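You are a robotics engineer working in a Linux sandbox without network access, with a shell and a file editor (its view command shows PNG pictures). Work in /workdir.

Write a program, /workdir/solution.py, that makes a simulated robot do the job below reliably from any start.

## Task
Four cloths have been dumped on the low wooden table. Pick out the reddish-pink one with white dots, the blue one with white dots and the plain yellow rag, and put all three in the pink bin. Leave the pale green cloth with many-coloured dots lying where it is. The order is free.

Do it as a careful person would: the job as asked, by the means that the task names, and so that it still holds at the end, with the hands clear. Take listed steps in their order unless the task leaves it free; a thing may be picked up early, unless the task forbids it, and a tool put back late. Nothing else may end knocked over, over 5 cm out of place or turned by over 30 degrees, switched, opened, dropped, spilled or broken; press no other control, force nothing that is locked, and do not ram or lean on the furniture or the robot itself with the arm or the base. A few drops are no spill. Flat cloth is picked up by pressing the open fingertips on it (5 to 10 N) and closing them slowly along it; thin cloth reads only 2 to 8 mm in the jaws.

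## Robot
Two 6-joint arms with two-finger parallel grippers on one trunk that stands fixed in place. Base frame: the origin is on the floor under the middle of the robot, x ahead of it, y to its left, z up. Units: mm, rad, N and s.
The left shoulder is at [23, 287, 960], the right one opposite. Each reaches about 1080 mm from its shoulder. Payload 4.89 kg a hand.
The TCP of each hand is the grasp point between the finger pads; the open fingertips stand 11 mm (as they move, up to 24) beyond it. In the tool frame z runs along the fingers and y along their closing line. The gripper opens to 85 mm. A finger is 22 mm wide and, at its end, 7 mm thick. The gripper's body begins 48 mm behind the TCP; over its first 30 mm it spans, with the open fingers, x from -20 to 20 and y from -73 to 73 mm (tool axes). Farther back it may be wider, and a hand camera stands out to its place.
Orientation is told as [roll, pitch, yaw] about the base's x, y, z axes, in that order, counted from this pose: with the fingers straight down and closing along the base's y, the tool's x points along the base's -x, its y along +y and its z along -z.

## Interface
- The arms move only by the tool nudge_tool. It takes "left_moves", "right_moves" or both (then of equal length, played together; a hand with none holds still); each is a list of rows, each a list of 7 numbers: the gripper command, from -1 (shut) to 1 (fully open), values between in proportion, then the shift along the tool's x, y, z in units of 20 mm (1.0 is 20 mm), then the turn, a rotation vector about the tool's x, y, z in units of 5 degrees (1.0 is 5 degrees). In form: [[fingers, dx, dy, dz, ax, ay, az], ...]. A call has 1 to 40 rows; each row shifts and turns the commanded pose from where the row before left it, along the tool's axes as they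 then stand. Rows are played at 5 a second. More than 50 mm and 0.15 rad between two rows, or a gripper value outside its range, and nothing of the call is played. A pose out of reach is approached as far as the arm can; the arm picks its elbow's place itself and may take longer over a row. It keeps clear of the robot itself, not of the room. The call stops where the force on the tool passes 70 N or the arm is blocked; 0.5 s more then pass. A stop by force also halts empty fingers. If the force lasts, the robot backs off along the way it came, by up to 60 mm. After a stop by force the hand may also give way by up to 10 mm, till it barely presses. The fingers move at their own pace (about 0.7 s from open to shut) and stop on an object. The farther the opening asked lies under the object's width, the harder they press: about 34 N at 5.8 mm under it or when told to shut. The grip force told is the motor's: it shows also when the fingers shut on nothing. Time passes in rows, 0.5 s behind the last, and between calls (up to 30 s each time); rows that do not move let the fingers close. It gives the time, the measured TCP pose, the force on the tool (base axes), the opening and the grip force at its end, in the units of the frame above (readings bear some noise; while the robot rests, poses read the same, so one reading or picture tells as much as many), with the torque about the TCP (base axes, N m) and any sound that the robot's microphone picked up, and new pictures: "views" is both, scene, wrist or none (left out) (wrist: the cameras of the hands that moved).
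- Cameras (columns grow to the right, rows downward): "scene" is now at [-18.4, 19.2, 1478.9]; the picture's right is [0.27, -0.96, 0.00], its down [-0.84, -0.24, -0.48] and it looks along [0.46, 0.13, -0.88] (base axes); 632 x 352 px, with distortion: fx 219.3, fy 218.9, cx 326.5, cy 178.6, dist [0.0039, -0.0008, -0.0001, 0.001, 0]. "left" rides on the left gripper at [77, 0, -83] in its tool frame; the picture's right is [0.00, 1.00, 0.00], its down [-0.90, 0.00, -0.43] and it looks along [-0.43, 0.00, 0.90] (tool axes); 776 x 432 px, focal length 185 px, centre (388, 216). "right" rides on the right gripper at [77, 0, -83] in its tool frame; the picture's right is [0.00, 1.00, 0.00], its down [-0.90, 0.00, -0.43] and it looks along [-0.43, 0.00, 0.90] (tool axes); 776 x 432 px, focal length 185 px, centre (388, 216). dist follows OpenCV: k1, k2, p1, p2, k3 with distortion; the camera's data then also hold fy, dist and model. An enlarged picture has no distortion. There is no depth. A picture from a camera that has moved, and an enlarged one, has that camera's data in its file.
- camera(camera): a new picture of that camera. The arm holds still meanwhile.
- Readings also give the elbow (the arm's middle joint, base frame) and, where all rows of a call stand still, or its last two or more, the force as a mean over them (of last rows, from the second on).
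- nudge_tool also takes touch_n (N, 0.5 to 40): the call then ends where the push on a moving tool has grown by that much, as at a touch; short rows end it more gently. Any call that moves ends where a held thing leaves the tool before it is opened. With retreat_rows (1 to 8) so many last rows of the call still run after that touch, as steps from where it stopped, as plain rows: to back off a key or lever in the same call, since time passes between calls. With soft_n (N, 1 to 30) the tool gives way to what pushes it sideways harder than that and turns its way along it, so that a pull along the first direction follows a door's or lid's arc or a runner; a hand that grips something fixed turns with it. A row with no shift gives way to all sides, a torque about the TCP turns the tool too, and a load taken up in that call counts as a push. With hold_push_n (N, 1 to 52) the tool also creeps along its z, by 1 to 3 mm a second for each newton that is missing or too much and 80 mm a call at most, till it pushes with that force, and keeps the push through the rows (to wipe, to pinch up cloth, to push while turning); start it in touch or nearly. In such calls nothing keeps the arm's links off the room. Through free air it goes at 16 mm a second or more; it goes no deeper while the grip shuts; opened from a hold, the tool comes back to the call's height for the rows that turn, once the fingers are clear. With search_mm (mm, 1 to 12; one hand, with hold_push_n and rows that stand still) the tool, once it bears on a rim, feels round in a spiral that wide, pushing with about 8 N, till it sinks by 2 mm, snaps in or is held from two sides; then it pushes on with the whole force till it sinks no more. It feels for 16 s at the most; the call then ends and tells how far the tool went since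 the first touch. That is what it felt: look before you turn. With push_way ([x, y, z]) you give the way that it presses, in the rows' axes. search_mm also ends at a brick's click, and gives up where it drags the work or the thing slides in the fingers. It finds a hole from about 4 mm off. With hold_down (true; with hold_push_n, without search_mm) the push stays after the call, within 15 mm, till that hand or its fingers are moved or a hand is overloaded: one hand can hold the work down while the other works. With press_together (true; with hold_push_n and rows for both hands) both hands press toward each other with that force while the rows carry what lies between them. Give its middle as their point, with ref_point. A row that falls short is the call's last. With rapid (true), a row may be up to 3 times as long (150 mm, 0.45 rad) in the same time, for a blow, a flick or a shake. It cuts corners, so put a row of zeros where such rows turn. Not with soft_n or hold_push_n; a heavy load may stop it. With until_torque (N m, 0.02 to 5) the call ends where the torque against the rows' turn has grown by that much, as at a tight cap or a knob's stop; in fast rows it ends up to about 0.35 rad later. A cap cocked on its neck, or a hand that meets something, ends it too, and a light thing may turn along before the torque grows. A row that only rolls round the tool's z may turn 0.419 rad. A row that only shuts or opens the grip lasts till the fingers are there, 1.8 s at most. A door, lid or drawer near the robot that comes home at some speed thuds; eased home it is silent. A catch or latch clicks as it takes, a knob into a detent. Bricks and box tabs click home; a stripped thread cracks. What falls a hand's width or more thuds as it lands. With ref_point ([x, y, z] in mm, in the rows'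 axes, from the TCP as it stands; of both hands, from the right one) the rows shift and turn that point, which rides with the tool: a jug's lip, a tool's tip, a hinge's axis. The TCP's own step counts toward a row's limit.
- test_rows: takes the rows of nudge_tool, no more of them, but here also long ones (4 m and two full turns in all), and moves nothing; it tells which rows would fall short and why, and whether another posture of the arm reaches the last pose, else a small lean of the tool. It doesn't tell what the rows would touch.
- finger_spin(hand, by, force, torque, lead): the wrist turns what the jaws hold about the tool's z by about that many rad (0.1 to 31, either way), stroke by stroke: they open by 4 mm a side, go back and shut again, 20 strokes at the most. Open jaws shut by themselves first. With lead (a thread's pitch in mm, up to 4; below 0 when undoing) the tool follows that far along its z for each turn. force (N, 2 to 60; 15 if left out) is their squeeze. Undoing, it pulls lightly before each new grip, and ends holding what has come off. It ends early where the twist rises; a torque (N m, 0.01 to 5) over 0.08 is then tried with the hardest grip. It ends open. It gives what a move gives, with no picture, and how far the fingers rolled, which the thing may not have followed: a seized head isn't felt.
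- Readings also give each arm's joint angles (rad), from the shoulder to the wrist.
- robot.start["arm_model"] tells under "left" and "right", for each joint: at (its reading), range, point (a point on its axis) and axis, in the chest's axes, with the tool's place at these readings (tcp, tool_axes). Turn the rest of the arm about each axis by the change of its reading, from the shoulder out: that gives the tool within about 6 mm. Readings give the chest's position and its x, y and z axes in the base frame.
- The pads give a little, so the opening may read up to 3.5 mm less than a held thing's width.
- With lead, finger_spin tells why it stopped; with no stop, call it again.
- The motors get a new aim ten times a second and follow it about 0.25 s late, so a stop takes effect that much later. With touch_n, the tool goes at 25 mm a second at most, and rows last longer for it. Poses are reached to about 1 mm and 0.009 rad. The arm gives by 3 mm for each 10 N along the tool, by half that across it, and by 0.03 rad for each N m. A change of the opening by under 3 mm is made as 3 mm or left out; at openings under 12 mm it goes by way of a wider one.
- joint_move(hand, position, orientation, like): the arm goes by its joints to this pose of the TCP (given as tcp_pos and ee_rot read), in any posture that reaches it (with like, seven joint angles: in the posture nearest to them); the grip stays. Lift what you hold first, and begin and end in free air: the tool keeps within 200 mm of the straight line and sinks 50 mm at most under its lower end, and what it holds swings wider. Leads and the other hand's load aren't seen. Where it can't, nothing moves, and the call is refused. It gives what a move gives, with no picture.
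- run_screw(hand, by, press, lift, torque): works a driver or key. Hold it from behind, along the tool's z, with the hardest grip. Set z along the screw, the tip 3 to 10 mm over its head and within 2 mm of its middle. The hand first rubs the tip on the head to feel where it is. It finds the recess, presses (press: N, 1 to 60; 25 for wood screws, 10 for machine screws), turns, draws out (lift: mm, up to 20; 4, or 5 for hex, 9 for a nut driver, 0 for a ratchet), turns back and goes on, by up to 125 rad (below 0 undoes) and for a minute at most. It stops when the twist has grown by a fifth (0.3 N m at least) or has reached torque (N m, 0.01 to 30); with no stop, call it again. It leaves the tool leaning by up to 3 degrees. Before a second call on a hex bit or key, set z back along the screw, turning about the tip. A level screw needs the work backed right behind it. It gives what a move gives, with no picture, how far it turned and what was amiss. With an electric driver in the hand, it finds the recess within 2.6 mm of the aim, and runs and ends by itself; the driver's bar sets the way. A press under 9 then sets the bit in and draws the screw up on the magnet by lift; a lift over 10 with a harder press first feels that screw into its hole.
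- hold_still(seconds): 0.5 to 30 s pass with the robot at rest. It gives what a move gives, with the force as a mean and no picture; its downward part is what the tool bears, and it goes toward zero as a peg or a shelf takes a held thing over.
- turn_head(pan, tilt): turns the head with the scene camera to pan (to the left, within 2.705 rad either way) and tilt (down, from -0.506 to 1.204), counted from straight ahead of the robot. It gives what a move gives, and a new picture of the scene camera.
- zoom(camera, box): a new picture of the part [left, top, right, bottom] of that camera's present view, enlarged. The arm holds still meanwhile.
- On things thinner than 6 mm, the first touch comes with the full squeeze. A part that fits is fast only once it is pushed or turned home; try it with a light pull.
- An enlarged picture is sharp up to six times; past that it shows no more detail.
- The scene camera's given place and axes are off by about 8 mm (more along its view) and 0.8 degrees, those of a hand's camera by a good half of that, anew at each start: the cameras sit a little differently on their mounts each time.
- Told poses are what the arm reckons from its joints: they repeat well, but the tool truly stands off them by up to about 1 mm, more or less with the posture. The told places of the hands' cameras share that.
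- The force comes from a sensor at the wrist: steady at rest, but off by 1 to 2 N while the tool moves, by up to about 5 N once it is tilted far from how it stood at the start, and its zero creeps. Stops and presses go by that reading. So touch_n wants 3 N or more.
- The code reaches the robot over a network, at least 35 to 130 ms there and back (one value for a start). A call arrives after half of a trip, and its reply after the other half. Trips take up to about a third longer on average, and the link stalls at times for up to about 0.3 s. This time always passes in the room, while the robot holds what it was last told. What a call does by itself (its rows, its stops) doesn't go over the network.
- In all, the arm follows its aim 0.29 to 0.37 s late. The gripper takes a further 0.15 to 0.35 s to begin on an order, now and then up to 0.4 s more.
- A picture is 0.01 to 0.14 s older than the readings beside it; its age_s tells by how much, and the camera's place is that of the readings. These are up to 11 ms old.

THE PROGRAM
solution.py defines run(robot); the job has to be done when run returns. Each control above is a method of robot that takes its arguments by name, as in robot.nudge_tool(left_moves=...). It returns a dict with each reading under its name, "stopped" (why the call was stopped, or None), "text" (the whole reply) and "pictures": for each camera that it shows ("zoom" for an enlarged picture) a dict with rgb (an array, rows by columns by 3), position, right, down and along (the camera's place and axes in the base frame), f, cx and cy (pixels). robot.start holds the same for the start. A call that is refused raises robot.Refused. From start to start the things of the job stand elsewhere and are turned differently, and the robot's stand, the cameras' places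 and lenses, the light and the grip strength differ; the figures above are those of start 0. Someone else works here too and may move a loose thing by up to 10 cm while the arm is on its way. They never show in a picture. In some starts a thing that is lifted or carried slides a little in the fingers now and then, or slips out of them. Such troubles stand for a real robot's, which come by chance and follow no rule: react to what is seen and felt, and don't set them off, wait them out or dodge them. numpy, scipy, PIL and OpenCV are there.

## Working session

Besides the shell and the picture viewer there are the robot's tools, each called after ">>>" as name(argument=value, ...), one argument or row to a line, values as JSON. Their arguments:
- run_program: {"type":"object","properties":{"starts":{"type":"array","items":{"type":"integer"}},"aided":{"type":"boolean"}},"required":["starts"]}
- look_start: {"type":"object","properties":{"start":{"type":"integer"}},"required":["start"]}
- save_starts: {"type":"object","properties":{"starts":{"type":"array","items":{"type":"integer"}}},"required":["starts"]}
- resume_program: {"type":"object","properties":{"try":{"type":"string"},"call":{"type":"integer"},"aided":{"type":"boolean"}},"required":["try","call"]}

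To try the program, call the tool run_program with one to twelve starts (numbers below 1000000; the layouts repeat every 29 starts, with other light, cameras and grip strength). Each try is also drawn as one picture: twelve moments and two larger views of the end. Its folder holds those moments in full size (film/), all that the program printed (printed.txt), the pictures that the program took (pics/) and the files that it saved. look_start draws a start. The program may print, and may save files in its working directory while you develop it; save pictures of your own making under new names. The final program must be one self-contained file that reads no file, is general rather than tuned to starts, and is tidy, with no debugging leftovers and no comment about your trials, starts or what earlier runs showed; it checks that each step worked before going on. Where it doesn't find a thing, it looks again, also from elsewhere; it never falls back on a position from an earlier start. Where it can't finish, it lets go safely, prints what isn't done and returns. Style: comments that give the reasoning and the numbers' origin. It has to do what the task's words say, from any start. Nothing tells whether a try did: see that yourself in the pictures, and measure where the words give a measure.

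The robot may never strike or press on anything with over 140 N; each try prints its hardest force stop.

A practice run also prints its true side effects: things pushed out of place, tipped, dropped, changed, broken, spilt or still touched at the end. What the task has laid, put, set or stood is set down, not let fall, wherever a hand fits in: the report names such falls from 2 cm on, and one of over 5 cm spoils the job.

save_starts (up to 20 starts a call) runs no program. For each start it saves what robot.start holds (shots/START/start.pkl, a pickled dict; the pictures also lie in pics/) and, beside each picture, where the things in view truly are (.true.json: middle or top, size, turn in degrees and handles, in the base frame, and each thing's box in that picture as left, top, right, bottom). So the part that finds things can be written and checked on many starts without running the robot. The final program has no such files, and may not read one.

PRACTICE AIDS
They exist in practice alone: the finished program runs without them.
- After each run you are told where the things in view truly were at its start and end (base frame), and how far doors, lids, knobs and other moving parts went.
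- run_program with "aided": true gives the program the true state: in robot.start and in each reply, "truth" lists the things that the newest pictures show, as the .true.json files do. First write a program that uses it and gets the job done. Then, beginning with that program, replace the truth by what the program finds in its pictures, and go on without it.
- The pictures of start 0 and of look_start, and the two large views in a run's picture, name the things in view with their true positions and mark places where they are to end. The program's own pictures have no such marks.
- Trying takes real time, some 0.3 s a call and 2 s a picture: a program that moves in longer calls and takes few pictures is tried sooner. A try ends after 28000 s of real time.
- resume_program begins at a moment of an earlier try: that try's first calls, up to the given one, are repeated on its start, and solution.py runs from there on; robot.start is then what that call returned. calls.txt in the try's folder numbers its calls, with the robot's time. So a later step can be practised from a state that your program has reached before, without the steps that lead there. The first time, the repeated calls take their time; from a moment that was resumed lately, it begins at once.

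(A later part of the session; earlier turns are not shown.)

```bash
cd /workdir && cat src/b_see.py src/c_plan.py
```

```text
# ---------------------------------------------------------------- pictures and maps

def turn2(angle):
    c, s = np.cos(angle), np.sin(angle)
    return np.array([[c, -s], [s, c]])


def morph(mask, operation, mm):
    """Morphology on a map with a disc of that diameter."""
    size = 2 * int(mm / CELL / 2) + 1
    disc = cv2.getStructuringElement(cv2.MORPH_ELLIPSE, (size, size))
    return cv2.morphologyEx(mask.astype(np.uint8), operation, disc) > 0


def patches(mask, least=PATCH, most=np.inf):
    """The connected parts of a map whose area lies in that range."""
    _, labels, stats, _ = cv2.connectedComponentsWithStats(mask.astype(np.uint8), connectivity=4)
    area = stats[:, cv2.CC_STAT_AREA] * CELL ** 2
    keep = (area >= least) & (area <= most)
    keep[0] = False
    return keep[labels]


def largest(mask):
    labels, count = ndimage.label(mask)
    return labels == 1 + np.argmax(np.bincount(labels.ravel())[1:]) if count else mask


def colours(rgb):
    """Masks by hue and saturation, which hardly depend on the light. The limits lie midway
    between the hues of bin and red cloth (330-355), wood (16-32), rag (43-60) and blue
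    cloth (205-215). The pale green is told from tinted white by its excess of green."""
    rgb = cv2.GaussianBlur(rgb.astype(np.float32), (0, 0), 0.7)
    hue, sat, value = cv2.split(cv2.cvtColor(rgb / 255, cv2.COLOR_RGB2HSV))
    lit = value > 0.2
    excess = 1 - (rgb[..., 0] + rgb[..., 2]) / (2 * rgb[..., 1] + 1)
    green = lit & (hue > 70) & (hue < 185) & (sat < 0.35) & (excess > 0.07)
    return {"dark": ~lit,
            "green": green,
            "wood": lit & (hue > 11) & (hue < 37) & (sat > 0.42),
            "yellow": lit & (hue >= 38) & (hue < 66) & (sat > 0.35),
            "blue": lit & (hue > 195) & (hue < 230) & (sat > 0.28),
            "pink": lit & (((hue > 320) | (hue < 3)) & (sat > 0.24)
                           | (hue > 285) & (hue <= 335) & (sat > 0.1) & (value > 0.8)),
            "white": (value > 0.4) & (sat < 0.2) & ~green}


class Grid:
    """A horizontal raster about a point: columns run along x, rows along y."""

    def __init__(self, centre, half):
        half = np.broadcast_to(half, 2)
        self.origin = np.asarray(centre[:2], float) - half
        self.size = tuple(int(n) for n in 2 * half / CELL)
        cols, rows = np.meshgrid(np.arange(self.size[0]), np.arange(self.size[1]))
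        self.xy = self.origin + CELL * np.dstack([cols, rows])

    def at(self, z):
        """The cells as points in space, on one level or each at its own."""
        return np.dstack([self.xy, np.broadcast_to(z, self.xy.shape[:2])])

    def sample(self, image, xy):
        """The map's values at these points; outside it, those at its border."""
        cells = np.clip(np.rint((xy - self.origin) / CELL), 0, np.array(self.size) - 1).astype(int)
        return image[cells[..., 1], cells[..., 0]]

    def hull(self, xy):
        mask = np.zeros(self.size[::-1], np.uint8)
        cells = np.rint((np.asarray(xy) - self.origin) / CELL).astype(np.int32)
        return cv2.fillConvexPoly(mask, cv2.convexHull(cells), 1) > 0


class View:
    """One picture of a hand camera; unless `whole`, cut off above that hand's own fingertips."""

    TIP_SLOPE = 0.17    # the open tips show at 0.22 f under the centre; the mount varies a little

    def __init__(self, picture, mount=np.zeros(6), whole=False):
        f, cx, cy = picture["f"], picture["cx"], picture["cy"]
        self.lens = np.array([[f, 0, cx], [0, f, cy], [0, 0, 1]])
        self.told = (np.asarray(picture["position"], float),
                     np.array([picture[name] for name in ("right", "down", "along")], float))
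        self.rgb = np.ascontiguousarray(picture["rgb"][:None if whole else int(cy + self.TIP_SLOPE * f)])
        self.colours = colours(self.rgb)
        self.correct(mount)

    def correct(self, mount):
        """Apply the mount's error: a shift and a rotation vector in the camera's own axes."""
        position, axes = self.told
        self.position = position + mount[:3] @ axes
        self.matrix = self.lens @ Rotation.from_rotvec(mount[3:]).as_matrix() @ axes

    def project(self, points):
        image = (np.asarray(points, float) - self.position) @ self.matrix.T
        return np.where(image[..., 2:] > 10, image[..., :2] / np.maximum(image[..., 2:], 10), -1e4)

    def rays(self, pixels):
        pixels = np.asarray(pixels, float)
        rays = np.concatenate([pixels, np.ones_like(pixels[..., :1])], -1) @ np.linalg.inv(self.matrix).T
        return rays / np.linalg.norm(rays, axis=-1, keepdims=True)

    def on_level(self, pixels, z):
        """Where the rays of these pixels meet the level z."""
        rays = self.rays(pixels)
        return self.position[:2] + rays[..., :2] * (z - self.position[2]) / np.minimum(rays[..., 2:], -0.01)

    def cast(self, xy, from_z, to_z):
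        """Where points on one level seem to lie on another."""
        scale = (self.position[2] - to_z) / np.maximum(self.position[2] - from_z, 10)
        return self.position[:2] + (xy - self.position[:2]) * scale

    def read(self, image, points):
        """The image at a 2-d array of points in space; NaN where the picture doesn't reach."""
        return cv2.remap(image.astype(np.float32), self.project(points).astype(np.float32), None,
                         cv2.INTER_LINEAR, borderValue=(np.nan,) * 4)

    def detail(self):
        """Log colour less its wide-scale brightness: what is left is the same in every view,
        whatever the exposure and the arm's shadow."""
        log = np.log(cv2.GaussianBlur(self.rgb.astype(np.float32), (0, 0), 0.8) + 8)
        return log - cv2.GaussianBlur(log.mean(2), (0, 0), 8)[..., None]


def wood_pixels(view):
    """The table top's bare wood, less thin things of that colour such as its legs."""
    wood = cv2.morphologyEx(view.colours["wood"].astype(np.uint8), cv2.MORPH_OPEN, np.ones((7, 7)))
    return np.argwhere(largest(wood > 0))[:, ::-1]


def table_height(first, second):
    """The level at which the wood grain of two views coincides, or None."""
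    pixels = wood_pixels(first)
    if len(pixels) < 3000:
        return None
    pixels = pixels[::len(pixels) // 3000, None]
    grain, other = first.detail()[pixels[..., 1], pixels[..., 0]], second.detail()

    def mismatch(z):
        points = np.dstack([first.on_level(pixels, z), np.full(pixels.shape[:2], z)])
        error = np.abs(second.read(other, points) - grain).sum(2)
        known = np.isfinite(error)
        return np.minimum(error[known], 0.3).mean() if known.sum() > 500 else np.inf

    levels = np.arange(250.0, 651.0, 4.0)    # the range of low tables
    errors = np.array([mismatch(z) for z in levels])
    return levels[errors.argmin()] if errors.min() < 0.9 * np.median(errors) else None


def calibrate(views, grid, table, flat):
    """The mount's error and the table's height, or None. The dots of the cloth that lies flat
    (the map `flat`) are followed through views with the wrist turned and tilted differently;
    with the right mount, the rays to each dot meet."""
    half, span = 10, 14    # cells: a 40 mm template holds a few dots; 28 mm covers the errors
    maps = [np.nan_to_num(view.read(view.detail(), grid.at(table))) for view in views]
    inner = morph(flat, cv2.MORPH_ERODE, 20)
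    inner[:half + span] = inner[-half - span:] = inner[:, :half + span] = inner[:, -half - span:] = False
    tracks = []
    for row, col in np.argwhere(inner[::7, ::7]) * 7:
        template = maps[0][row - half:row + half + 1, col - half:col + half + 1]
        track = []
        for view, other in zip(views, maps):
            window = other[row - half - span:row + half + span + 1, col - half - span:col + half + span + 1]
            match = cv2.matchTemplate(window, template, cv2.TM_CCOEFF_NORMED)
            _, best, _, (u, v) = cv2.minMaxLoc(match[1:-1, 1:-1])
            if best < 0.8:
                break
            peak = [(a - c) / min(2 * (a - 2 * b + c), -1e-6)    # vertex of the parabola
                    for a, b, c in (match[v + 1, u:u + 3], match[v:v + 3, u + 1])]
            shift = np.array([u, v]) + 1 - span + np.clip(peak, -1, 1)
            track.append(view.project([*(grid.xy[row, col] + CELL * shift), table]))
        else:
            tracks.append(track)
    if len(tracks) < 12:
        return None
    tracks = np.swapaxes(tracks, 0, 1)

    def meet(mount):
        for view in views:
            view.correct(mount)
        rays = np.array([view.rays(pixels) for view, pixels in zip(views, tracks)])
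        across = np.eye(3) - rays[..., :, None] * rays[..., None, :]
        eyes = np.array([view.position for view in views])[:, None, :, None]
        points = np.linalg.solve(across.sum(0), (across @ eyes).sum(0))
        return points[..., 0], (across @ (points - eyes)).ravel()

    # The mount is off by some 4.5 mm and 0.008 rad. The arm's own error of about 0.3 mm is
    # the same for all dots of a view, so together they weigh only as much as one.
    spread = np.repeat([4.5, 0.008], 3)
    weight = 1 / (0.3 * np.sqrt(tracks.shape[1]))
    fit = optimize.least_squares(
        lambda x: np.append(weight * np.tanh(meet(x * spread)[1] / 3) * 3, x), np.zeros(6))
    points, misses = meet(fit.x * spread)
    if np.median(np.abs(misses)) > 1.0:
        return None
    # The cloth's lower parts lie on the table itself, 1.5 mm thick.
    return fit.x * spread, np.percentile(points[:, 2], 30) - 1.5


class Bin:
    """The bin as an open box standing on the table."""

    def __init__(self, centre, yaw, table):
        self.centre, self.yaw, self.table = np.asarray(centre, float), yaw, table
        self.rim = table + BIN_HEIGHT

    def corners(self, grown=0.0):
        square = np.array([[1, 1], [-1, 1], [-1, -1], [1, -1]])
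        return self.centre + (square * (BIN_HALF + grown)) @ turn2(self.yaw).T

    def apart(self, other):
        """How far its corners stand from those of another estimate."""
        return np.linalg.norm(self.corners()[:, None] - other.corners(), axis=2).min(1).max()

    def outside(self, xy):
        """Distance from the walls, negative within them."""
        over = np.abs((xy - self.centre) @ turn2(self.yaw)) - BIN_HALF
        return np.linalg.norm(np.maximum(over, 0), axis=-1) + np.minimum(over.max(-1), 0)

    def outline(self, view):
        box = [[*corner, z] for corner in self.corners() for z in (self.table, self.rim)]
        return cv2.convexHull(np.rint(view.project(box) * 4).astype(np.int32))    # quarter pixels

    def hides(self, view, grid, z):
        """The cells of the level z that the walls hide from this view."""
        hidden = np.zeros(grid.size[::-1], bool)
        if z < self.rim:
            foot = self.corners()
            top = view.cast(foot, self.rim, z)
            for i in range(4):
                hidden |= grid.hull([foot[i - 1], foot[i], top[i], top[i - 1]])
        return hidden


def find_bin(view, table, near=None):
    """The box whose outline takes in most pink and least else, or None; `near` is where it
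    stood last. Cloths and the hand in or over it count neither way, and other colours count
    little against it, since its glossy walls mirror the wood."""
    c = view.colours
    either = ndimage.binary_dilation(c["yellow"] | c["blue"] | c["white"] | c["dark"])
    evidence = np.where(c["pink"], 1, np.where(either, 0, -0.3)).astype(np.float32)

    def covered(pose, image):
        mask = np.zeros(image.shape, np.uint8)
        cv2.fillConvexPoly(mask, Bin(pose[:2], pose[2], table).outline(view), 1, shift=2)
        return cv2.mean(image, mask)[0] * cv2.countNonZero(mask)

    def climb(pose):
        pose = np.array(pose, float)
        best = covered(pose, evidence)
        moves = [m for m in np.indices((3, 3, 3)).reshape(3, -1).T - 1 if 0 < np.abs(m).sum() < 3]
        for step in (24, 8, 3, 1):
            better = True
            while better:
                better = False
                for move in moves:
                    trial = pose + move * [step, step, step / BIN_HALF[1]]
                    score = covered(trial, evidence)
                    if score > best:
                        pose, best, better = trial, score, True
        return best, pose

    blob = largest(c["pink"])
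    if blob.sum() < 300:
        return None
    middle = view.on_level(np.argwhere(blob).mean(0)[::-1], table + BIN_HEIGHT / 2)
    seeds = [[*near.centre, near.yaw]] if near else []
    seeds += [[*middle, yaw] for yaw in np.arange(4) * np.pi / 4]
    score, pose = max((climb(seed) for seed in seeds), key=lambda result: result[0])
    # A true fit holds next to nothing but pink, and enough pixels of it to fix the pose.
    if score < 800 or score < 0.8 * covered(pose, np.abs(evidence)):
        return None
    return Bin(pose[:2], pose[2], table)


class Flat:
    """A view laid on the table's level and sorted into the four cloths and bare surfaces."""

    def __init__(self, view, grid, table, top, box):
        self.view, self.grid, self.table = view, grid, table
        rgb = view.read(view.rgb, grid.at(table))
        self.bin = np.zeros_like(top)
        if box:
            self.bin = grid.hull(np.vstack([box.corners(4), view.cast(box.corners(4), box.rim, table)]))
        near_bin = morph(self.bin, cv2.MORPH_DILATE, 20)
        c = {name: mask & (top | near_bin) for name, mask in colours(np.nan_to_num(rgb)).items()}

        # The red cloth has the bin's colour, so where the bin shows, only the pink round white
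        # dots counts. The dots are about 20 mm wide; opening drops the thin bright rim.
        dots = morph(patches(~c["pink"], 60, PATCH), cv2.MORPH_OPEN, 8) & c["white"]
        red = c["pink"] & (~near_bin | morph(dots, cv2.MORPH_DILATE, 44))

        def cloth(ground, dotted):
            body = patches(morph(ground, cv2.MORPH_OPEN, 4), 0.6 * PATCH)
            if dotted:
                body |= c["white"] & morph(body, cv2.MORPH_DILATE, 20)
            return patches(morph(body, cv2.MORPH_CLOSE, 10))

        self.masks = {"yellow": cloth(c["yellow"], False), "blue": cloth(c["blue"], True),
                      "red": cloth(red, True)}
        others = np.any(list(self.masks.values()), 0)
        green = morph(morph(c["green"], cv2.MORPH_OPEN, 6), cv2.MORPH_CLOSE, 26)    # over its dots
        self.masks["green"] = largest(patches(green, 4 * PATCH)) & ~others
        self.masks["bare"] = (c["wood"] | c["pink"] & near_bin) & ~others & ~self.masks["green"]

    def behind(self, image, xy, z):
        """What the map `image` holds where this view sees these points."""
        return self.grid.sample(image, self.view.cast(xy, z, self.table))


def green_corners(flats):
    """The green cloth with its covered part, or None: of the rectangles round what shows
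    of it, the one that takes in least bare table."""
    grid = flats[0].grid
    green = grid.xy[np.any([flat.masks["green"] for flat in flats], 0)]
    if not len(green):
        return None
    bare = np.any([flat.masks["bare"] & ~flat.bin for flat in flats], 0)

    def rectangle(angle):
        local = green @ turn2(angle)
        (x0, y0), (x1, y1) = local.min(0) - CELL, local.max(0) + CELL
        return np.array([[x0, y0], [x1, y0], [x1, y1], [x0, y1]]) @ turn2(angle).T

    def waste(corners):
        inside = grid.hull(corners)
        return (inside & bare).sum() + 0.1 * inside.sum()

    return min((rectangle(angle) for angle in np.radians(np.arange(0, 90, 2))), key=waste)


class Relief:
    """Heights and kinds of the cells round a point, by sweeping a level through the views:
    a cell lies where they agree on its look, and not where one of them sees through it."""

    def __init__(self, flats, centre, box):
        self.grid = grid = Grid(centre, 200)
        self.table = table = box.table
        levels = np.arange(-3.0, BIN_HEIGHT + 30, 3.0)
        details = [flat.view.detail() for flat in flats]
        bares = [morph(flat.masks["bare"], cv2.MORPH_ERODE, 6) for flat in flats]
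        cost = np.empty((len(levels),) + grid.size[::-1], np.float32)
        visible = np.empty((len(flats),) + cost.shape, bool)
        for k, h in enumerate(levels):
            looks = [flat.view.read(detail, grid.at(table + h)) for flat, detail in zip(flats, details)]
            total, pairs, empty = 0.0, 0, False
            for i, flat in enumerate(flats):
                visible[i, k] = np.isfinite(looks[i][..., 0]) & ~box.hides(flat.view, grid, table + h)
                if h > 6:
                    empty = empty | visible[i, k] & flat.behind(bares[i], grid.xy, table + h)
                for j in range(i):
                    both = visible[i, k] & visible[j, k]
                    # 0.12 in log colour is a plain mismatch; more says nothing further.
                    total = total + np.where(both, np.minimum(np.abs(looks[i] - looks[j]).mean(2), 0.12), 0)
                    pairs = pairs + both
            error = np.where(pairs > 0, total / np.maximum(pairs, 1), 0.1) + 0.15 * empty
            cost[k] = cv2.blur(error.astype(np.float32), (3, 3))
        index = ndimage.median_filter(self.smoothed(cost).argmin(0), 5)
        self.height = levels[index]

        sees = np.take_along_axis(visible, index[None, None], 1)[:, 0]
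        z = table + self.height[..., None]
        self.masks = {}
        for name in flats[0].masks:
            votes = (sees & np.array([flat.behind(flat.masks[name], grid.xy, z) for flat in flats])).sum(0)
            self.masks[name] = 2 * votes > sees.sum(0)

    @staticmethod
    def smoothed(cost):
        """Semi-global matching: neighbours vote along, as the plain rag has only its shading
        to match. A slope is cheap, a jump is dear."""
        votes = np.zeros_like(cost)
        for axis in (1, 2):
            for way in (1, -1):
                line, out = np.moveaxis(cost, axis, 0)[::way], np.moveaxis(votes, axis, 0)[::way]
                path = np.zeros_like(line[0])
                for here, sums in zip(line, out):
                    path = path - path.min(0)
                    slope = ndimage.minimum_filter1d(path, 3, axis=0) + 0.02
                    path = here + np.minimum(np.minimum(path, slope), 0.25)
                    sums += path
        return votes

    def agreement(self, flat, name):
        """How well a later view shows that cloth where it was (intersection over union)."""
        z = self.table + self.height[..., None]
        was = self.masks[name]
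        known = flat.behind(np.any(list(flat.masks.values()), 0) & ~flat.bin, self.grid.xy, z)
        now = flat.behind(flat.masks[name], self.grid.xy, z)
        either = ((was | now) & known).sum()
        return (was & now & known).sum() / either if either * CELL ** 2 > 2 * PATCH else 1.0


# ---------------------------------------------------------------- the hand and its poses

CAMERA = np.array([77.0, 0.0, -83.0])     # in the tool frame
OPEN = 85.0
RELEASE = 55.0                            # frees a bunch of cloth and stays narrow in the bin


def attitude(yaw=0.0, pitch=0.0, roll=0.0):
    """The tool's axes (as columns) for angles as the robot tells them."""
    return Rotation.from_euler("xyz", [roll, pitch, yaw]).as_matrix() @ np.diag([-1.0, 1.0, -1.0])


def tip(width):
    """How far the fingertips stand beyond the TCP: they swing on 57 mm links, 11 mm when open."""
    return np.sqrt(57.0 ** 2 - (width / 2 - 5) ** 2) - 32.0


def hand_points(width):
    """Points on boxes round the fingers, the gripper's body and the camera (tool frame)."""
    w = width / 2
    boxes = [(-11, 11, w + 7, tip(width), -15), (-15, 15, w + 20, -15, -35),
             (-20, 20, max(w + 31, 60), -35, -78), (-40, 40, 73, -78, -130), (40, 110, 30, -68, -130)]
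    points = []
    for x0, x1, y, z0, z1 in boxes:
        spans = [np.linspace(a, b, 2 + int(abs(b - a) / 20)) for a, b in ((x0, x1), (-y, y), (z0, z1))]
        box = np.stack(np.meshgrid(*spans), -1).reshape(-1, 3)
        points.append(box[np.isin(box[:, 0], (x0, x1)) | np.isin(box[:, 1], (-y, y))])
    return np.vstack(points)


def clearance(box, tcp, axes, width):
    """The gap between the hand and the bin's walls, for one TCP place or many. All of the
    hand that is below the rim has to be on the same side of the walls as the TCP."""
    points = tcp[..., None, :] + hand_points(width) @ axes.T
    gap = box.outside(points[..., :2]) * np.sign(box.outside(tcp[..., None, :2]))
    gap = np.where(gap < 0, gap, np.maximum(gap - 4 * (box.outside(points[..., :2]) < 0), 0))    # wall
    return np.maximum(gap, points[..., 2] - box.rim).min(-1)


class Reach:
    """The left arm's reach, from the robot's own model of it."""

    def __init__(self, start):
        model = start["arm_model"]["left"]
        point = np.array(model["point"]) + start["chest position"]
        axis = np.array(model["axis"])

        def apart(a, b, normal):
            return np.linalg.norm(np.cross(point[b] - point[a], normal))

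        tcp = np.array(model["tcp"]) + start["chest position"]
        self.base = point[0]
        self.offset = abs((point[5] - point[0]) @ axis[1])    # the wrist's offset to the side
        self.link = apart(5, 6, axis[6])                       # first wrist axis to last
        self.tool = abs((tcp - point[5]) @ axis[6])            # wrist's middle to TCP
        self.length = apart(1, 3, axis[1]) + apart(3, 4, axis[1]) - 18    # elbow stays bent

    def outward(self, xy):
        way = xy[..., :2] - self.base[:2]
        return way / np.linalg.norm(way, axis=-1, keepdims=True)

    def allows(self, tcp, axes):
        wrist = tcp - self.tool * axes[:, 2] - self.base
        lean = np.arctan2(self.outward(tcp) @ axes[:2, 2], -axes[2, 2])
        out = np.sqrt(np.maximum((wrist[..., :2] ** 2).sum(-1) - self.offset ** 2, 0))
        return np.hypot(out - self.link * np.cos(lean), wrist[..., 2] - self.link * np.sin(lean)) < self.length


class Pinch:
    """Where and how to pinch. `level` is the shut tips' height, None to press on what lies
    under the cloth; `drift` is how far the TCP goes along the tool's y while the jaws shut."""

    def __init__(self, xy, yaw, width, level, drift):
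        self.xy, self.yaw, self.width, self.level, self.drift = xy, yaw, width, level, drift


def to_spare(name, relief, green):
    """The map of where a pinch on that cloth must not reach down to the table: the green cloth,
    and wherever the red one may lie hidden. Lifted with a cloth that lies over the green one,
    the red one under it would carry it off between them."""
    grid, masks = relief.grid, relief.masks
    spare = np.zeros_like(masks["green"]) if green is None else grid.hull(green)
    red = largest(patches(masks["red"]) & morph(spare, cv2.MORPH_DILATE, 200))
    if name != "red" and red.any():
        outline = cv2.convexHull(grid.xy[red].astype(np.float32))[:, 0]
        within = np.linalg.norm(grid.xy[:, :, None] - outline, axis=3).max(2) < RED_SPAN
        spare |= red | within & (masks["yellow"] | masks["blue"])
    return spare


def plan_pinch(name, relief, spare, box, back, reach, missed):
    """The best pinch on that cloth, or None; `missed` lists the places of failed ones.

    Pressing the tips down takes all that lies between them, so it is done only outside the
    map `spare`. Otherwise a fold is pinched in the air, above the green cloth's level."""
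    grid, height, table = relief.grid, relief.height, relief.table
    cloth = largest(patches(relief.masks[name]))
    if not cloth.any():
        return None
    from_spare = CELL * ndimage.distance_transform_edt(~spare) if spare.any() else np.full(spare.shape, 99.0)
    shows = height[morph(relief.masks["green"], cv2.MORPH_ERODE, 10)]
    above_green = (np.percentile(shows, 99) if len(shows) else 2) + 8 - 2 * min(len(missed), 3)
    top, middle = np.percentile(height[cloth], 95), grid.xy[cloth].mean(0)
    # 6 mm either side of the cloth's edge cover a fingertip's half thickness and the map's error.
    core, fringe = morph(cloth, cv2.MORPH_ERODE, 12), morph(cloth, cv2.MORPH_DILATE, 12)
    places = grid.xy[::2, ::2][fringe[::2, ::2]]
    places = places[::1 + len(places) // 1200]

    def rate(yaw, width, press):
        axes = attitude(yaw)
        # What the 22 mm wide fingers sweep; the first and last row are where they come down.
        local = np.stack(np.meshgrid(np.linspace(-11, 11, 4), np.linspace(-1, 1, 13) * (width / 2 + 4)), -1)
        swept = places[:, None, None] + local @ axes[:2, :2].T
        on, gaps = grid.sample(cloth, swept), grid.sample(from_spare, swept).min(2)
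        heights = np.where(on, grid.sample(height, swept), 0)
        off_middle = np.linalg.norm(places - middle, axis=1)
        drift = np.zeros(len(places))
        if press:
            # The finger nearer to the green cloth stays put, or it would drag the cloth it
            # stands on, and with it the green one that lies over or under it.
            toward = np.clip((gaps[:, 0] - gaps[:, -1]) / (0.6 * width), -1, 1)
            drift = toward * (width / 2 - 3)
            still = np.where(toward > 0, on[:, -1].mean(1), on[:, 0].mean(1))
            fit = (gaps.min(1) > 12) & (on.mean((1, 2)) > 0.5) & ((np.abs(toward) < 0.3) | (still > 0.7))
            cover = grid.sample(core, swept).mean((1, 2))
            score = 1.5 * np.minimum(gaps.min(1), 22) + 60 * np.minimum(cover, 0.85) + 8 * np.abs(toward)
            if top < 20:
                # A flat, folded cloth comes with all its layers if the moving fingers start
                # beside it. Taken by its upper layers, it opens and flips what lies on it.
                lands = grid.sample(fringe, swept[:, [0, -1]]).mean(2)
                score -= 30 * ((1 + toward) * lands[:, 0] + (1 - toward) * lands[:, 1]) + 0.05 * off_middle
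            else:    # a crumpled one hangs shortest from its middle
                score -= 0.4 * off_middle
            level = np.zeros(len(places))
        else:
            ridge = heights[:, 4:9].mean((1, 2))
            floor = np.where(gaps.min(1) < 8, above_green, 8)
            level = np.maximum(ridge - 26 - 6 * min(len(missed), 3), floor)    # two thirds of a pad deep
            fit = (on[:, 4:9].mean((1, 2)) > 0.9) & (ridge - level > 2)
            score = ridge + np.minimum(ridge - level, 20) - 0.3 * heights[:, [0, -1]].mean((1, 2)) - 0.2 * off_middle
        for place in missed:
            score -= np.maximum(25 - np.linalg.norm(places - place, axis=1), 0)
        tcp = np.column_stack([places, table + level + tip(width if press else 0)])
        fit &= reach.allows(tcp, axes) & (places[:, 0] + np.max(hand_points(width) @ axes[0]) < back - 10)
        if not fit.any():
            return -np.inf, None
        tcp, drift, level, score = tcp[fit], drift[fit], level[fit], score[fit]
        gap = np.minimum(clearance(box, tcp, axes, width),
                         clearance(box, tcp + drift[:, None] * axes[:, 1], axes, 0))
        score = np.where(gap > 10, score + 0.5 * np.minimum(gap, 25) - 2 * abs(yaw), -np.inf)
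        best = score.argmax()
        return score[best], Pinch(tcp[best, :2], yaw, width, None if press else level[best], drift[best])

    # A tall cloth may lie on others, so its top is tried first; after a miss, the other way.
    press_first = (top < 50) == (len(missed) % 2 == 0)
    for press in (press_first, not press_first):
        for widths in ((68.0, 82.0), (45.0,)) if press else ((60.0,), (40.0,)):
            score, pinch = max((rate(yaw, width, press) for yaw in np.radians(np.arange(-90, 91, 15))
                                for width in widths), key=lambda rated: rated[0])
            if np.isfinite(score):
                return pinch
    return None


def plan_put(box, carry_z, level, reach):
    """TCP place and tool axes for laying a cloth in the bin's middle with the tips at `level`,
    or None. A pinched cloth fans out along the tool's x, so that goes along the bin's length.
    For a far bin the tool leans outward, which brings the wrist back within reach."""
    outward = np.append(reach.outward(box.centre), 0)
    along = (box.yaw + np.pi) % np.pi - np.pi / 2
    yaws = [yaw for yaw in (along, along - np.copysign(np.pi, along), along - np.copysign(np.pi / 2, along)) if abs(yaw) < 1.9]
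    for higher in (0, 12, 24):
        for nearer in (0, 15, 30):
            tips = np.append(box.centre, box.table + level + higher) - nearer * outward
            for lean in np.arange(0, 0.51, 0.1):
                for yaw in yaws:
                    axes = Rotation.from_rotvec(lean * np.cross(outward, [0, 0, 1])).as_matrix() @ attitude(yaw)
                    tcp = tips - tip(0) * axes[:, 2]
                    if (reach.allows(tcp, axes) and reach.allows(np.append(tcp[:2], carry_z), axes)
                            and clearance(box, tcp, axes, RELEASE) > 12):
                        return tcp, axes
    return None
```

```bash
cd /workdir && cat src/d_do.py src/e_debug.py
```

```text
# ---------------------------------------------------------------- moving

class Setback(Exception):
    """This try has failed; look again and start another."""


class Hand:
    """One arm, moved along straight lines in the base frame."""

    def __init__(self, robot, side):
        self.robot, self.side, self.reply, self.width = robot, side, robot.start, OPEN

    def read(self, name):
        return self.reply[f"{self.side}_{name}"]

    @property
    def tcp(self):
        return np.array(self.read("tcp_pos"), float)

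    @property
    def axes(self):
        return attitude(*self.read("ee_rot")[::-1])

    def play(self, rows, **options):
        """Play rows of (opening, shift, turn) in mm and rad; tell why they stopped, or None."""
        rows = [[2 * width / OPEN - 1, *(np.asarray(shift) / 20), *(np.degrees(turn) / 5)]
                for width, shift, turn in rows]
        for first in range(0, len(rows), 40):
            moves = np.array(rows[first:first + 40], float).tolist()
            self.reply = self.robot.nudge_tool(**{self.side + "_moves": moves}, **options)
            if self.reply["stopped"]:
                break
        return self.reply["stopped"]

    def move(self, tcp, axes=None, step=40.0, **options):
        """Go straight there at `step` mm a row; tell why it stopped short, or None."""
        start, way = self.axes, np.asarray(tcp, float) - self.tcp
        turn = np.zeros(3) if axes is None else Rotation.from_matrix(start.T @ axes).as_rotvec()
        count = int(np.ceil(max(np.linalg.norm(way) / step, np.linalg.norm(turn) / 0.13, 1)))
        rows = [(self.width, way @ start @ Rotation.from_rotvec(turn * i / count).as_matrix() / count, turn / count)
                for i in range(count)]
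        return self.play(rows, **options)

    def go(self, tcp, axes=None, step=40.0, within=15.0):
        """A move that has to arrive."""
        stopped = self.move(tcp, axes, step)
        if stopped or np.linalg.norm(self.tcp - tcp) > within:
            raise Setback(stopped or "the hand did not arrive")

    def set_jaws(self, width):
        self.width = width
        self.play([(width, np.zeros(3), np.zeros(3))])

    def gather(self, drift):
        """Close slowly, over 1.4 s, while pressing with 7 N and going `drift` along the closing line."""
        rows = [(width, [0, drift / 7, 0.2], np.zeros(3)) for width in np.linspace(self.width, 0, 8)[1:]]
        self.width = 0.0
        self.play(rows + [(0.0, np.zeros(3), np.zeros(3))], hold_push_n=7)

    def holds(self):
        return self.width == 0 and self.read("grip_width") > 0.6    # empty jaws read 0, cloth about 2 mm up

    def picture(self):
        return self.robot.camera(camera=self.side)["pictures"][self.side]


# ---------------------------------------------------------------- the job

class Job:
    CLEAR = BIN_HEIGHT + 50    # h of the TCP at which the tips pass 25 mm over the rim
    HIGH, CLOSE = 450, 310     # h of the camera for the table's whole depth, and for the heap
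    MARGIN = 150               # of the map round the table, where tall things seem to lie
    TRIES = 12                 # three are needed; the rest is for slips and misses

    def __init__(self, robot):
        self.robot = robot
        self.hand, self.watcher = Hand(robot, "left"), Hand(robot, "right")
        self.reach = Reach(robot.start)
        self.mount = np.zeros(6)
        self.table = self.grid = self.top = self.back = self.heap = None
        self.box = self.watched = None    # the bin, and the same as the right hand sees it
        self.green_was = self.green_is = self.doubted = None
        self.laid = set()
        self.missed = {name: [] for name in TARGETS}

    # Looking

    def look(self, eye, h, yaw=0.0, pitch=0.0):
        """A view with the camera over `eye` at the height h, or as near to that as the arm's
        reach and the things at the table's back allow."""
        axes = attitude(yaw, pitch)
        tcp = np.append(eye, self.table + h) - axes @ CAMERA
        tcp[0] = min(tcp[0], self.back - 75)
        while not self.reach.allows(tcp, axes):
            tcp[:2] -= 10 * self.reach.outward(tcp)
        self.rise()
        self.hand.go(tcp, axes, step=48, within=100)
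        return self.view()

    def view(self, whole=False):
        return View(self.hand.picture(), self.mount, whole)

    def flat(self, view):
        return Flat(view, self.grid, self.table, self.top, self.box)

    def rise(self):
        """Straight up till the hand is clear of the bin and the heap."""
        tcp = self.hand.tcp
        if tcp[2] < self.table + self.CLEAR - 15:
            self.hand.go([*tcp[:2], self.table + self.CLEAR], step=30)

    def map_table(self, views):
        """The table top's outline, and how far back the hand may go: to where the wood ends,
        at the table's edge or at the foot of what stands there."""
        wood = np.vstack([view.on_level(wood_pixels(view), self.table) for view in views])
        wood = wood[np.linalg.norm(wood - np.median(wood, 0), axis=1) < 1000]
        corners = cv2.boxPoints(cv2.minAreaRect(wood.astype(np.float32)))
        self.grid = Grid(corners.mean(0), np.ptp(corners, axis=0) / 2 + self.MARGIN)
        self.top = morph(self.grid.hull(corners), cv2.MORPH_DILATE, 30)
        free = np.zeros_like(self.top)
        for view in views:
            free |= view.read(view.colours["wood"] | view.colours["pink"], self.grid.at(self.table)) > 0.5
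        free = morph(free & self.top, cv2.MORPH_OPEN, 10)
        ends = np.where(free, self.grid.xy[..., 0], -np.inf).max(1)
        self.back = np.percentile(ends[np.isfinite(ends)], 20)
        self.top &= self.grid.xy[..., 0] < self.back

    def overview_eyes(self):
        """Camera places along the table; a little before its middle, as the camera looks ahead."""
        low, high = self.grid.xy[0, 0] + self.MARGIN, self.grid.xy[-1, -1] - self.MARGIN
        return [np.array([(low[0] + high[0]) / 2 - 50, low[1] + share * (high[1] - low[1])])
                for share in (0.5, 0.8, 0.2)]

    def survey(self):
        """Find the table, the heap and the bin, and correct the hand camera's mount."""
        # Out of the left arm's way, turned to face the table and the air over it.
        self.watcher.go([600, -440, 870], attitude(0, -0.25, 0.7), step=48, within=100)

        # Two views a hand's length apart give the table's height; if not, others are tried.
        home, views = self.hand.tcp, [View(self.robot.start["pictures"]["left"])]
        across = 70 if home[0] < 680 else -70
        for shift in ([across, 60, 0], [0, -150, 40], [across, -90, 40], [0, 150, 40], [across, 200, 40]):
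            self.hand.go(home + shift, attitude(), step=48, within=100)
            views.append(self.view())
            self.table = table_height(*views[-2:])
            if self.table:
                break
        else:
            raise Setback("no table found")
        self.map_table(views[-2:])

        for eye in (None, *self.overview_eyes()):
            view = views[-1] if eye is None else self.look(eye, self.HIGH)
            green = self.flat(view).masks["green"]
            if green.any():
                break
        else:
            raise Setback("the green cloth is not to be seen")
        spot = self.grid.xy[green].mean(0)
        eyes = self.overview_eyes()
        self.heap = np.array([eyes[0][0], spot[1] + np.clip(eyes[0][1] - spot[1], -80, 80)])
        views = [self.look(self.heap, self.HIGH)]
        self.map_table(views)

        # The wrist's turn shows the mount's error across the tool, its tilt the error along it.
        for offset, yaw, pitch in (([0, -90], 0.6, 0), ([-130, -20], 0, -0.35), ([0, 50], -0.6, 0)):
            views.append(self.look(spot + offset, self.CLOSE, yaw, pitch))
        found = calibrate(views[2:] + views[:2], self.grid, self.table, self.flat(views[2]).masks["green"])
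        if found:
            self.mount, self.table = found
        views[0].correct(self.mount)
        self.map_table(views[:1])

        self.watched = find_bin(View(self.watcher.picture()), self.table)
        for eye in ([self.watched.centre - [30, 0]] if self.watched else []) + self.overview_eyes():
            self.box = find_bin(self.look(eye, self.HIGH), self.table, self.watched)
            if self.box:
                self.watched = self.watched or self.box
                return
        raise Setback("no bin found")

    def bin_moved(self):
        """Follow the bin with the right hand's camera, which always has all of it in view, and
        tell whether it has moved. Only the change counts, so that camera's own error drops out."""
        seen = find_bin(View(self.watcher.picture()), self.table, self.watched)
        if seen is None:
            raise Setback("the bin is not to be seen")
        if LOG("bin moved", seen.apart(self.watched)) < 15:    # twice the scatter of that view
            return False
        self.box = Bin(self.box.centre + seen.centre - self.watched.centre, seen.yaw, self.table)
        self.watched = seen
        return True

    def strays(self, eye):
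        """Look from over `eye`; tell where wanted cloths lie outside the bin or over its rim."""
        view = self.look(eye, self.HIGH)
        self.bin_moved()
        over_bin = self.box.outside(view.position[:2]) < 0    # then no outer wall shows
        seen = find_bin(view, self.table, self.box)
        if seen and (over_bin or seen.apart(self.box) < 20):    # a part of it can fit in other ways
            self.box = seen
        flat, found = self.flat(view), {}
        for name in TARGETS:
            out = largest(patches(flat.masks[name] & ~flat.bin, 200 if over_bin else PATCH))
            if out.any():
                found[name] = self.grid.xy[out].mean(0)
            elif over_bin and flat.masks[name].any():
                self.laid.add(name)
        if eye is self.heap:
            self.green_is = green_corners([flat])
            if self.green_was is None:
                self.green_was = self.green_is
        return found

    def search(self):
        """Strays as seen from over the bin and the heap; if one is missing, from along the table."""
        found = self.strays(self.box.centre - [30, 0]) if self.green_was is not None else {}
        found.update(self.strays(self.heap))
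        for eye in self.overview_eyes():
            if not found and len(self.laid) < len(TARGETS):
                found = self.strays(eye)
        self.laid -= set(found)
        return found

    def hanging(self):
        """The cloths that hang from the hand and their lowest level, seen from the right hand
        on an upright screen through the TCP."""
        tcp, side = self.hand.tcp, View(self.watcher.picture(), whole=True)
        sight = tcp[:2] - side.position[:2]
        across = np.array([-sight[1], sight[0], 0]) / np.linalg.norm(sight)
        levels = np.arange(tcp[2] + 20, self.box.rim, -CELL)
        screen = (np.arange(-130, 131, CELL)[None, :, None] * across
                  + np.column_stack([np.tile(tcp[:2], (len(levels), 1)), levels])[:, None])
        pixels = side.project(screen).reshape(-1, 2)
        frame = np.clip([pixels.min(0) - 10, pixels.max(0) + 10], 0, side.rgb.shape[1::-1]).astype(int)
        if np.ptp(frame, axis=0).min() > 20:
            side = View(self.robot.zoom(camera="right", box=frame.ravel().tolist())["pictures"]["zoom"], whole=True)
        c = colours(np.nan_to_num(side.read(side.rgb, screen)))
        # Opening drops the speckles of the room behind; closing bridges the cloths' dots.
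        kinds = {name: patches(morph(c[colour], cv2.MORPH_OPEN, 6), PATCH / 2)
                 for name, colour in zip(TARGETS, ("yellow", "blue", "pink"))}
        labels, _ = ndimage.label(morph(np.any(list(kinds.values()), 0), cv2.MORPH_CLOSE, 24))
        at_tips = labels[np.linalg.norm(screen - tcp + [0, 0, 40], axis=2) < 45]
        bundle = np.isin(labels, at_tips[at_tips > 0])
        DEBUG2(side, screen, bundle)
        if not bundle.any():    # not seen: reckon with the longest
            return set(), tcp[2] - LONGEST
        lowest = levels[bundle.any(1)].min()
        if lowest < self.box.rim + 10:    # it goes on below
            return set(), lowest - 30
        return {name for name, mask in kinds.items() if (mask & bundle).sum() * CELL ** 2 > 2 * PATCH}, lowest

    # Handling

    def pinch(self, name, spot):
        """Shut the jaws on that cloth; tell the map of the green cloth's far part, which has to
        stay covered. Its near part may rise and fall back, and its edge may creep by 20 mm."""
        hand, missed = self.hand, self.missed[name]
        hand.width = OPEN
        views = [self.look(spot + offset, self.CLOSE) for offset in ([-10, -70], [-10, 70], [-70, 0])]
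        self.bin_moved()
        flats = [self.flat(view) for view in views]
        relief = Relief(flats, spot, self.box)
        spare = to_spare(name, relief, green_corners(flats))
        pinch = plan_pinch(name, relief, spare, self.box, self.back, self.reach, missed)
        if pinch is None:
            missed.append(spot)
            raise Setback(f"no safe pinch on the {name} cloth")
        DEBUG(self, name, relief, spare, pinch)

        def check_unmoved(least):
            """A shift by 25 mm takes a quarter or more off the agreement. A cloth that was
            found again at the same spot after such a doubt only looks odd from close by."""
            if self.doubted is None or np.linalg.norm(spot - self.doubted) > 15:
                if LOG("agree", relief.agreement(self.flat(self.view(whole=True)), name)) < least:
                    self.doubted = spot
                    raise Setback(f"the {name} cloth seems to have been moved")

        hand.width = pinch.width
        hand.go([*pinch.xy, self.table + self.CLEAR - 10], attitude(pinch.yaw))
        if self.bin_moved():
            raise Setback("the bin has been moved")
        check_unmoved(0.8)

        # Below the rim the hand always feels its way, in case the bin is not where it was.
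        if pinch.level is None:
            touched = hand.move([*pinch.xy, self.table + tip(pinch.width) - 12], step=5, touch_n=4)
            there = touched and LOG("touch h", hand.tcp[2] - tip(pinch.width) - self.table) < 25
        else:
            there = not hand.move([*pinch.xy, self.table + pinch.level + tip(0)], step=5, touch_n=5)
        if not there:
            missed.append(pinch.xy)
            raise Setback("the fingertips did not come down as planned")
        check_unmoved(0.65)
        if pinch.level is None:
            hand.gather(pinch.drift)
        else:
            hand.set_jaws(0.0)
        LOG("shut", hand.reply)
        green = morph(np.any([flat.masks["green"] for flat in flats], 0), cv2.MORPH_ERODE, 40)
        return green & (np.linalg.norm(self.grid.xy - pinch.xy, axis=2) > 150)

    def lift(self, name, green):
        """Lift the cloth till it hangs clear of the rim; tell what hangs there. It goes straight
        up and slowly: a cloth that lies on it then slides off, while a sideways pull drags it."""
        hand, missed, low = self.hand, self.missed[name], self.hand.tcp
        hand.move(low + [0, 0, 25], step=10)
        if not hand.holds():
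            missed.append(low[:2])
            raise Setback(f"the pinch missed the {name} cloth")
        for rise in (80, 130, 180):
            self.carry(low + [0, 0, rise], step=11)
            now = self.flat(self.view(whole=True))
            if LOG("green bare", (green & now.masks["bare"] & ~now.bin).sum() * CELL ** 2) > 2 * PATCH:
                missed.append(low[:2])
                hand.go(low + [0, 0, 15], step=10)
                raise Setback("the green cloth came along")
        self.carry([*low[:2], self.table + 290], step=20)
        while True:
            held, lowest = self.hanging()
            LOG("hang", (held, lowest - self.table, hand.tcp[2] - self.table))
            if lowest > self.box.rim + 25 or hand.tcp[2] > self.box.rim + LONGEST:
                return held | {name}
            self.carry(hand.tcp + [0, 0, min(self.box.rim + 60 - lowest, 100)], step=20)

    def carry(self, tcp, axes=None, step=25.0):
        self.hand.go(tcp, axes, step)
        LOG("carry", self.hand.reply)
        if not self.hand.holds():
            raise Setback("the cloth has slipped out")

    def put(self, held):
        """Lower the hanging cloth into the bin till it lies folded there, and let go."""
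        hand, carry_z = self.hand, self.hand.tcp[2]
        level = 30 + 10 * len(self.laid - held)    # a cloth adds about 10 mm to the soft pile
        for _ in range(4):
            self.bin_moved()
            pose = plan_put(self.box, carry_z, level, self.reach)
            if pose is None:
                break
            tcp, axes = pose
            LOG("put", (tcp, Rotation.from_matrix(axes @ attitude()).as_euler("xyz"), self.box.centre, self.box.yaw))
            self.carry([*tcp[:2], carry_z], axes)
            if self.bin_moved():
                continue
            self.carry([*tcp[:2], self.table + self.CLEAR], axes, step=20)
            if not self.bin_moved():
                hand.move(tcp, axes, step=5, touch_n=5)
                LOG("down", hand.reply)
                if hand.tcp[2] < tcp[2] + 20 and not self.bin_moved():
                    hand.set_jaws(RELEASE)
                    self.laid |= held
                    return
            self.carry([*hand.tcp[:2], carry_z])
        raise Setback("the cloth could not be lowered into the bin")

    def let_go(self):
        """Set down what the hand may hold where it is, then open and rise."""
        hand = self.hand
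        if hand.holds() and hand.tcp[2] > self.table + 70:
            hand.move([*hand.tcp[:2], min(hand.tcp[2], self.table + self.CLEAR)], step=20)
            hand.move([*hand.tcp[:2], self.table + 65], step=5, touch_n=5)
        if hand.width == 0:
            hand.set_jaws(RELEASE)
        self.rise()

    def work(self):
        self.survey()
        for _ in range(self.TRIES):
            try:
                found = LOG("found", self.search())
                if not found:
                    return
                # A cloth that fails again and again waits for the others, which may be in its way.
                name = min(found, key=lambda name: (len(self.missed[name]) // 3, TARGETS.index(name)))
                self.put(self.lift(name, self.pinch(name, found[name])))
            except Setback as setback:
                print(f"Trying again: {setback}.")
                self.let_go()
        self.search()

    def faults(self):
        """What is not as asked, by the last look."""
        faults = [f"the {name} cloth was not seen to be in the bin" for name in TARGETS if name not in self.laid]
        if self.green_was is not None and (self.green_is is None or LOG("green shift", np.linalg.norm(
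                self.green_is.mean(0) - self.green_was.mean(0))) > 50):
            faults.append("the green cloth is no longer where it lay")
        return faults


def run(robot):
    job = Job(robot)
    try:
        job.work()
    except (Setback, robot.Refused) as trouble:
        print(f"Stopped: {trouble}.")
        try:
            if job.table:
                job.let_go()
        except (Setback, robot.Refused) as trouble:
            print(f"The hand could not be drawn back: {trouble}.")
    faults = job.faults()
    print(f"Not done: {'; '.join(faults)}." if faults else "Done: the three cloths are in the bin.")


_n = [0]
_print = print
def print(*a, quiet=False, **k):
    with open("log.txt", "a") as f: _print(*a, file=f)
    if not quiet: _print(*a, **k)
def LOG(tag, value):
    v = value
    if isinstance(v, dict) and "time_s" in v:
        v = (v["time_s"], v["left_tcp_pos"], "F", v["left_wrist_force"][2], "w", v["left_grip_width"], v["left_finger_force"], (v["stopped"] or "")[:90],
             [l for l in v["text"].split("\n") if not l.startswith(("left", "right", "time", "chest", "head", "stopped"))])
    with np.printoptions(precision=2, suppress=True):
        print("  ", tag, round(float(v), 2) if isinstance(v, (float, np.floating)) else str(v).replace("np.float64", "").replace("array", ""), quiet=True)
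    return value
def DEBUG(job, name, relief, green, pinch):
    _n[0] += 1
    print("pinch", name, np.round(pinch.xy), round(np.degrees(pinch.yaw)), pinch.width, pinch.level, round(pinch.drift), "table", round(job.table, 1), "back", round(job.back),
          "bin", np.round(job.box.centre), round(np.degrees(job.box.yaw)), quiet=True)
    COL = {'bare': (30, 70, 110), 'green': (0, 200, 0), 'yellow': (0, 255, 255), 'blue': (255, 80, 0), 'red': (0, 0, 255)}
    o = np.zeros(relief.height.shape + (3,), np.uint8)
    for k, c in COL.items(): o[relief.masks[k]] = c
    hm = cv2.applyColorMap(np.clip((relief.height + 6) * 2.4, 0, 255).astype(np.uint8), cv2.COLORMAP_TURBO)
    out = []
    for im in (o, hm):
        im = cv2.resize(im, None, fx=2, fy=2, interpolation=0)
        px = lambda p: np.round(p - relief.grid.origin).astype(np.int32)
        im[cv2.resize(morph(green, cv2.MORPH_GRADIENT, 4).astype(np.uint8), None, fx=2, fy=2, interpolation=0) > 0] = 200
        cv2.polylines(im, [px(job.box.corners())], True, (255, 0, 255))
        A = attitude(pinch.yaw)[:2, :2]
        for s in (-1, 1):
            q = np.array([[-11, 0], [11, 0], [11, 7], [-11, 7]]) * [1, s] + [0, s * pinch.width / 2]
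            cv2.fillPoly(im, [px(pinch.xy + q @ A.T)], (255, 255, 255))
        cv2.circle(im, tuple(int(x) for x in px(pinch.xy + pinch.drift * A[:, 1])), 3, (0, 0, 0), -1)
        out.append(im)
    cv2.imwrite(f"plan_{_n[0]:02d}_{name}.png", np.hstack(out))
def DEBUG2(side, screen, bundle):
    _n[0] += 1
    im = np.nan_to_num(side.read(side.rgb, screen)).astype(np.uint8)[..., ::-1]
    cv2.imwrite(f"hang_{_n[0]:02d}.png", np.hstack([im, np.dstack([bundle * 255] * 3).astype(np.uint8)]))
```

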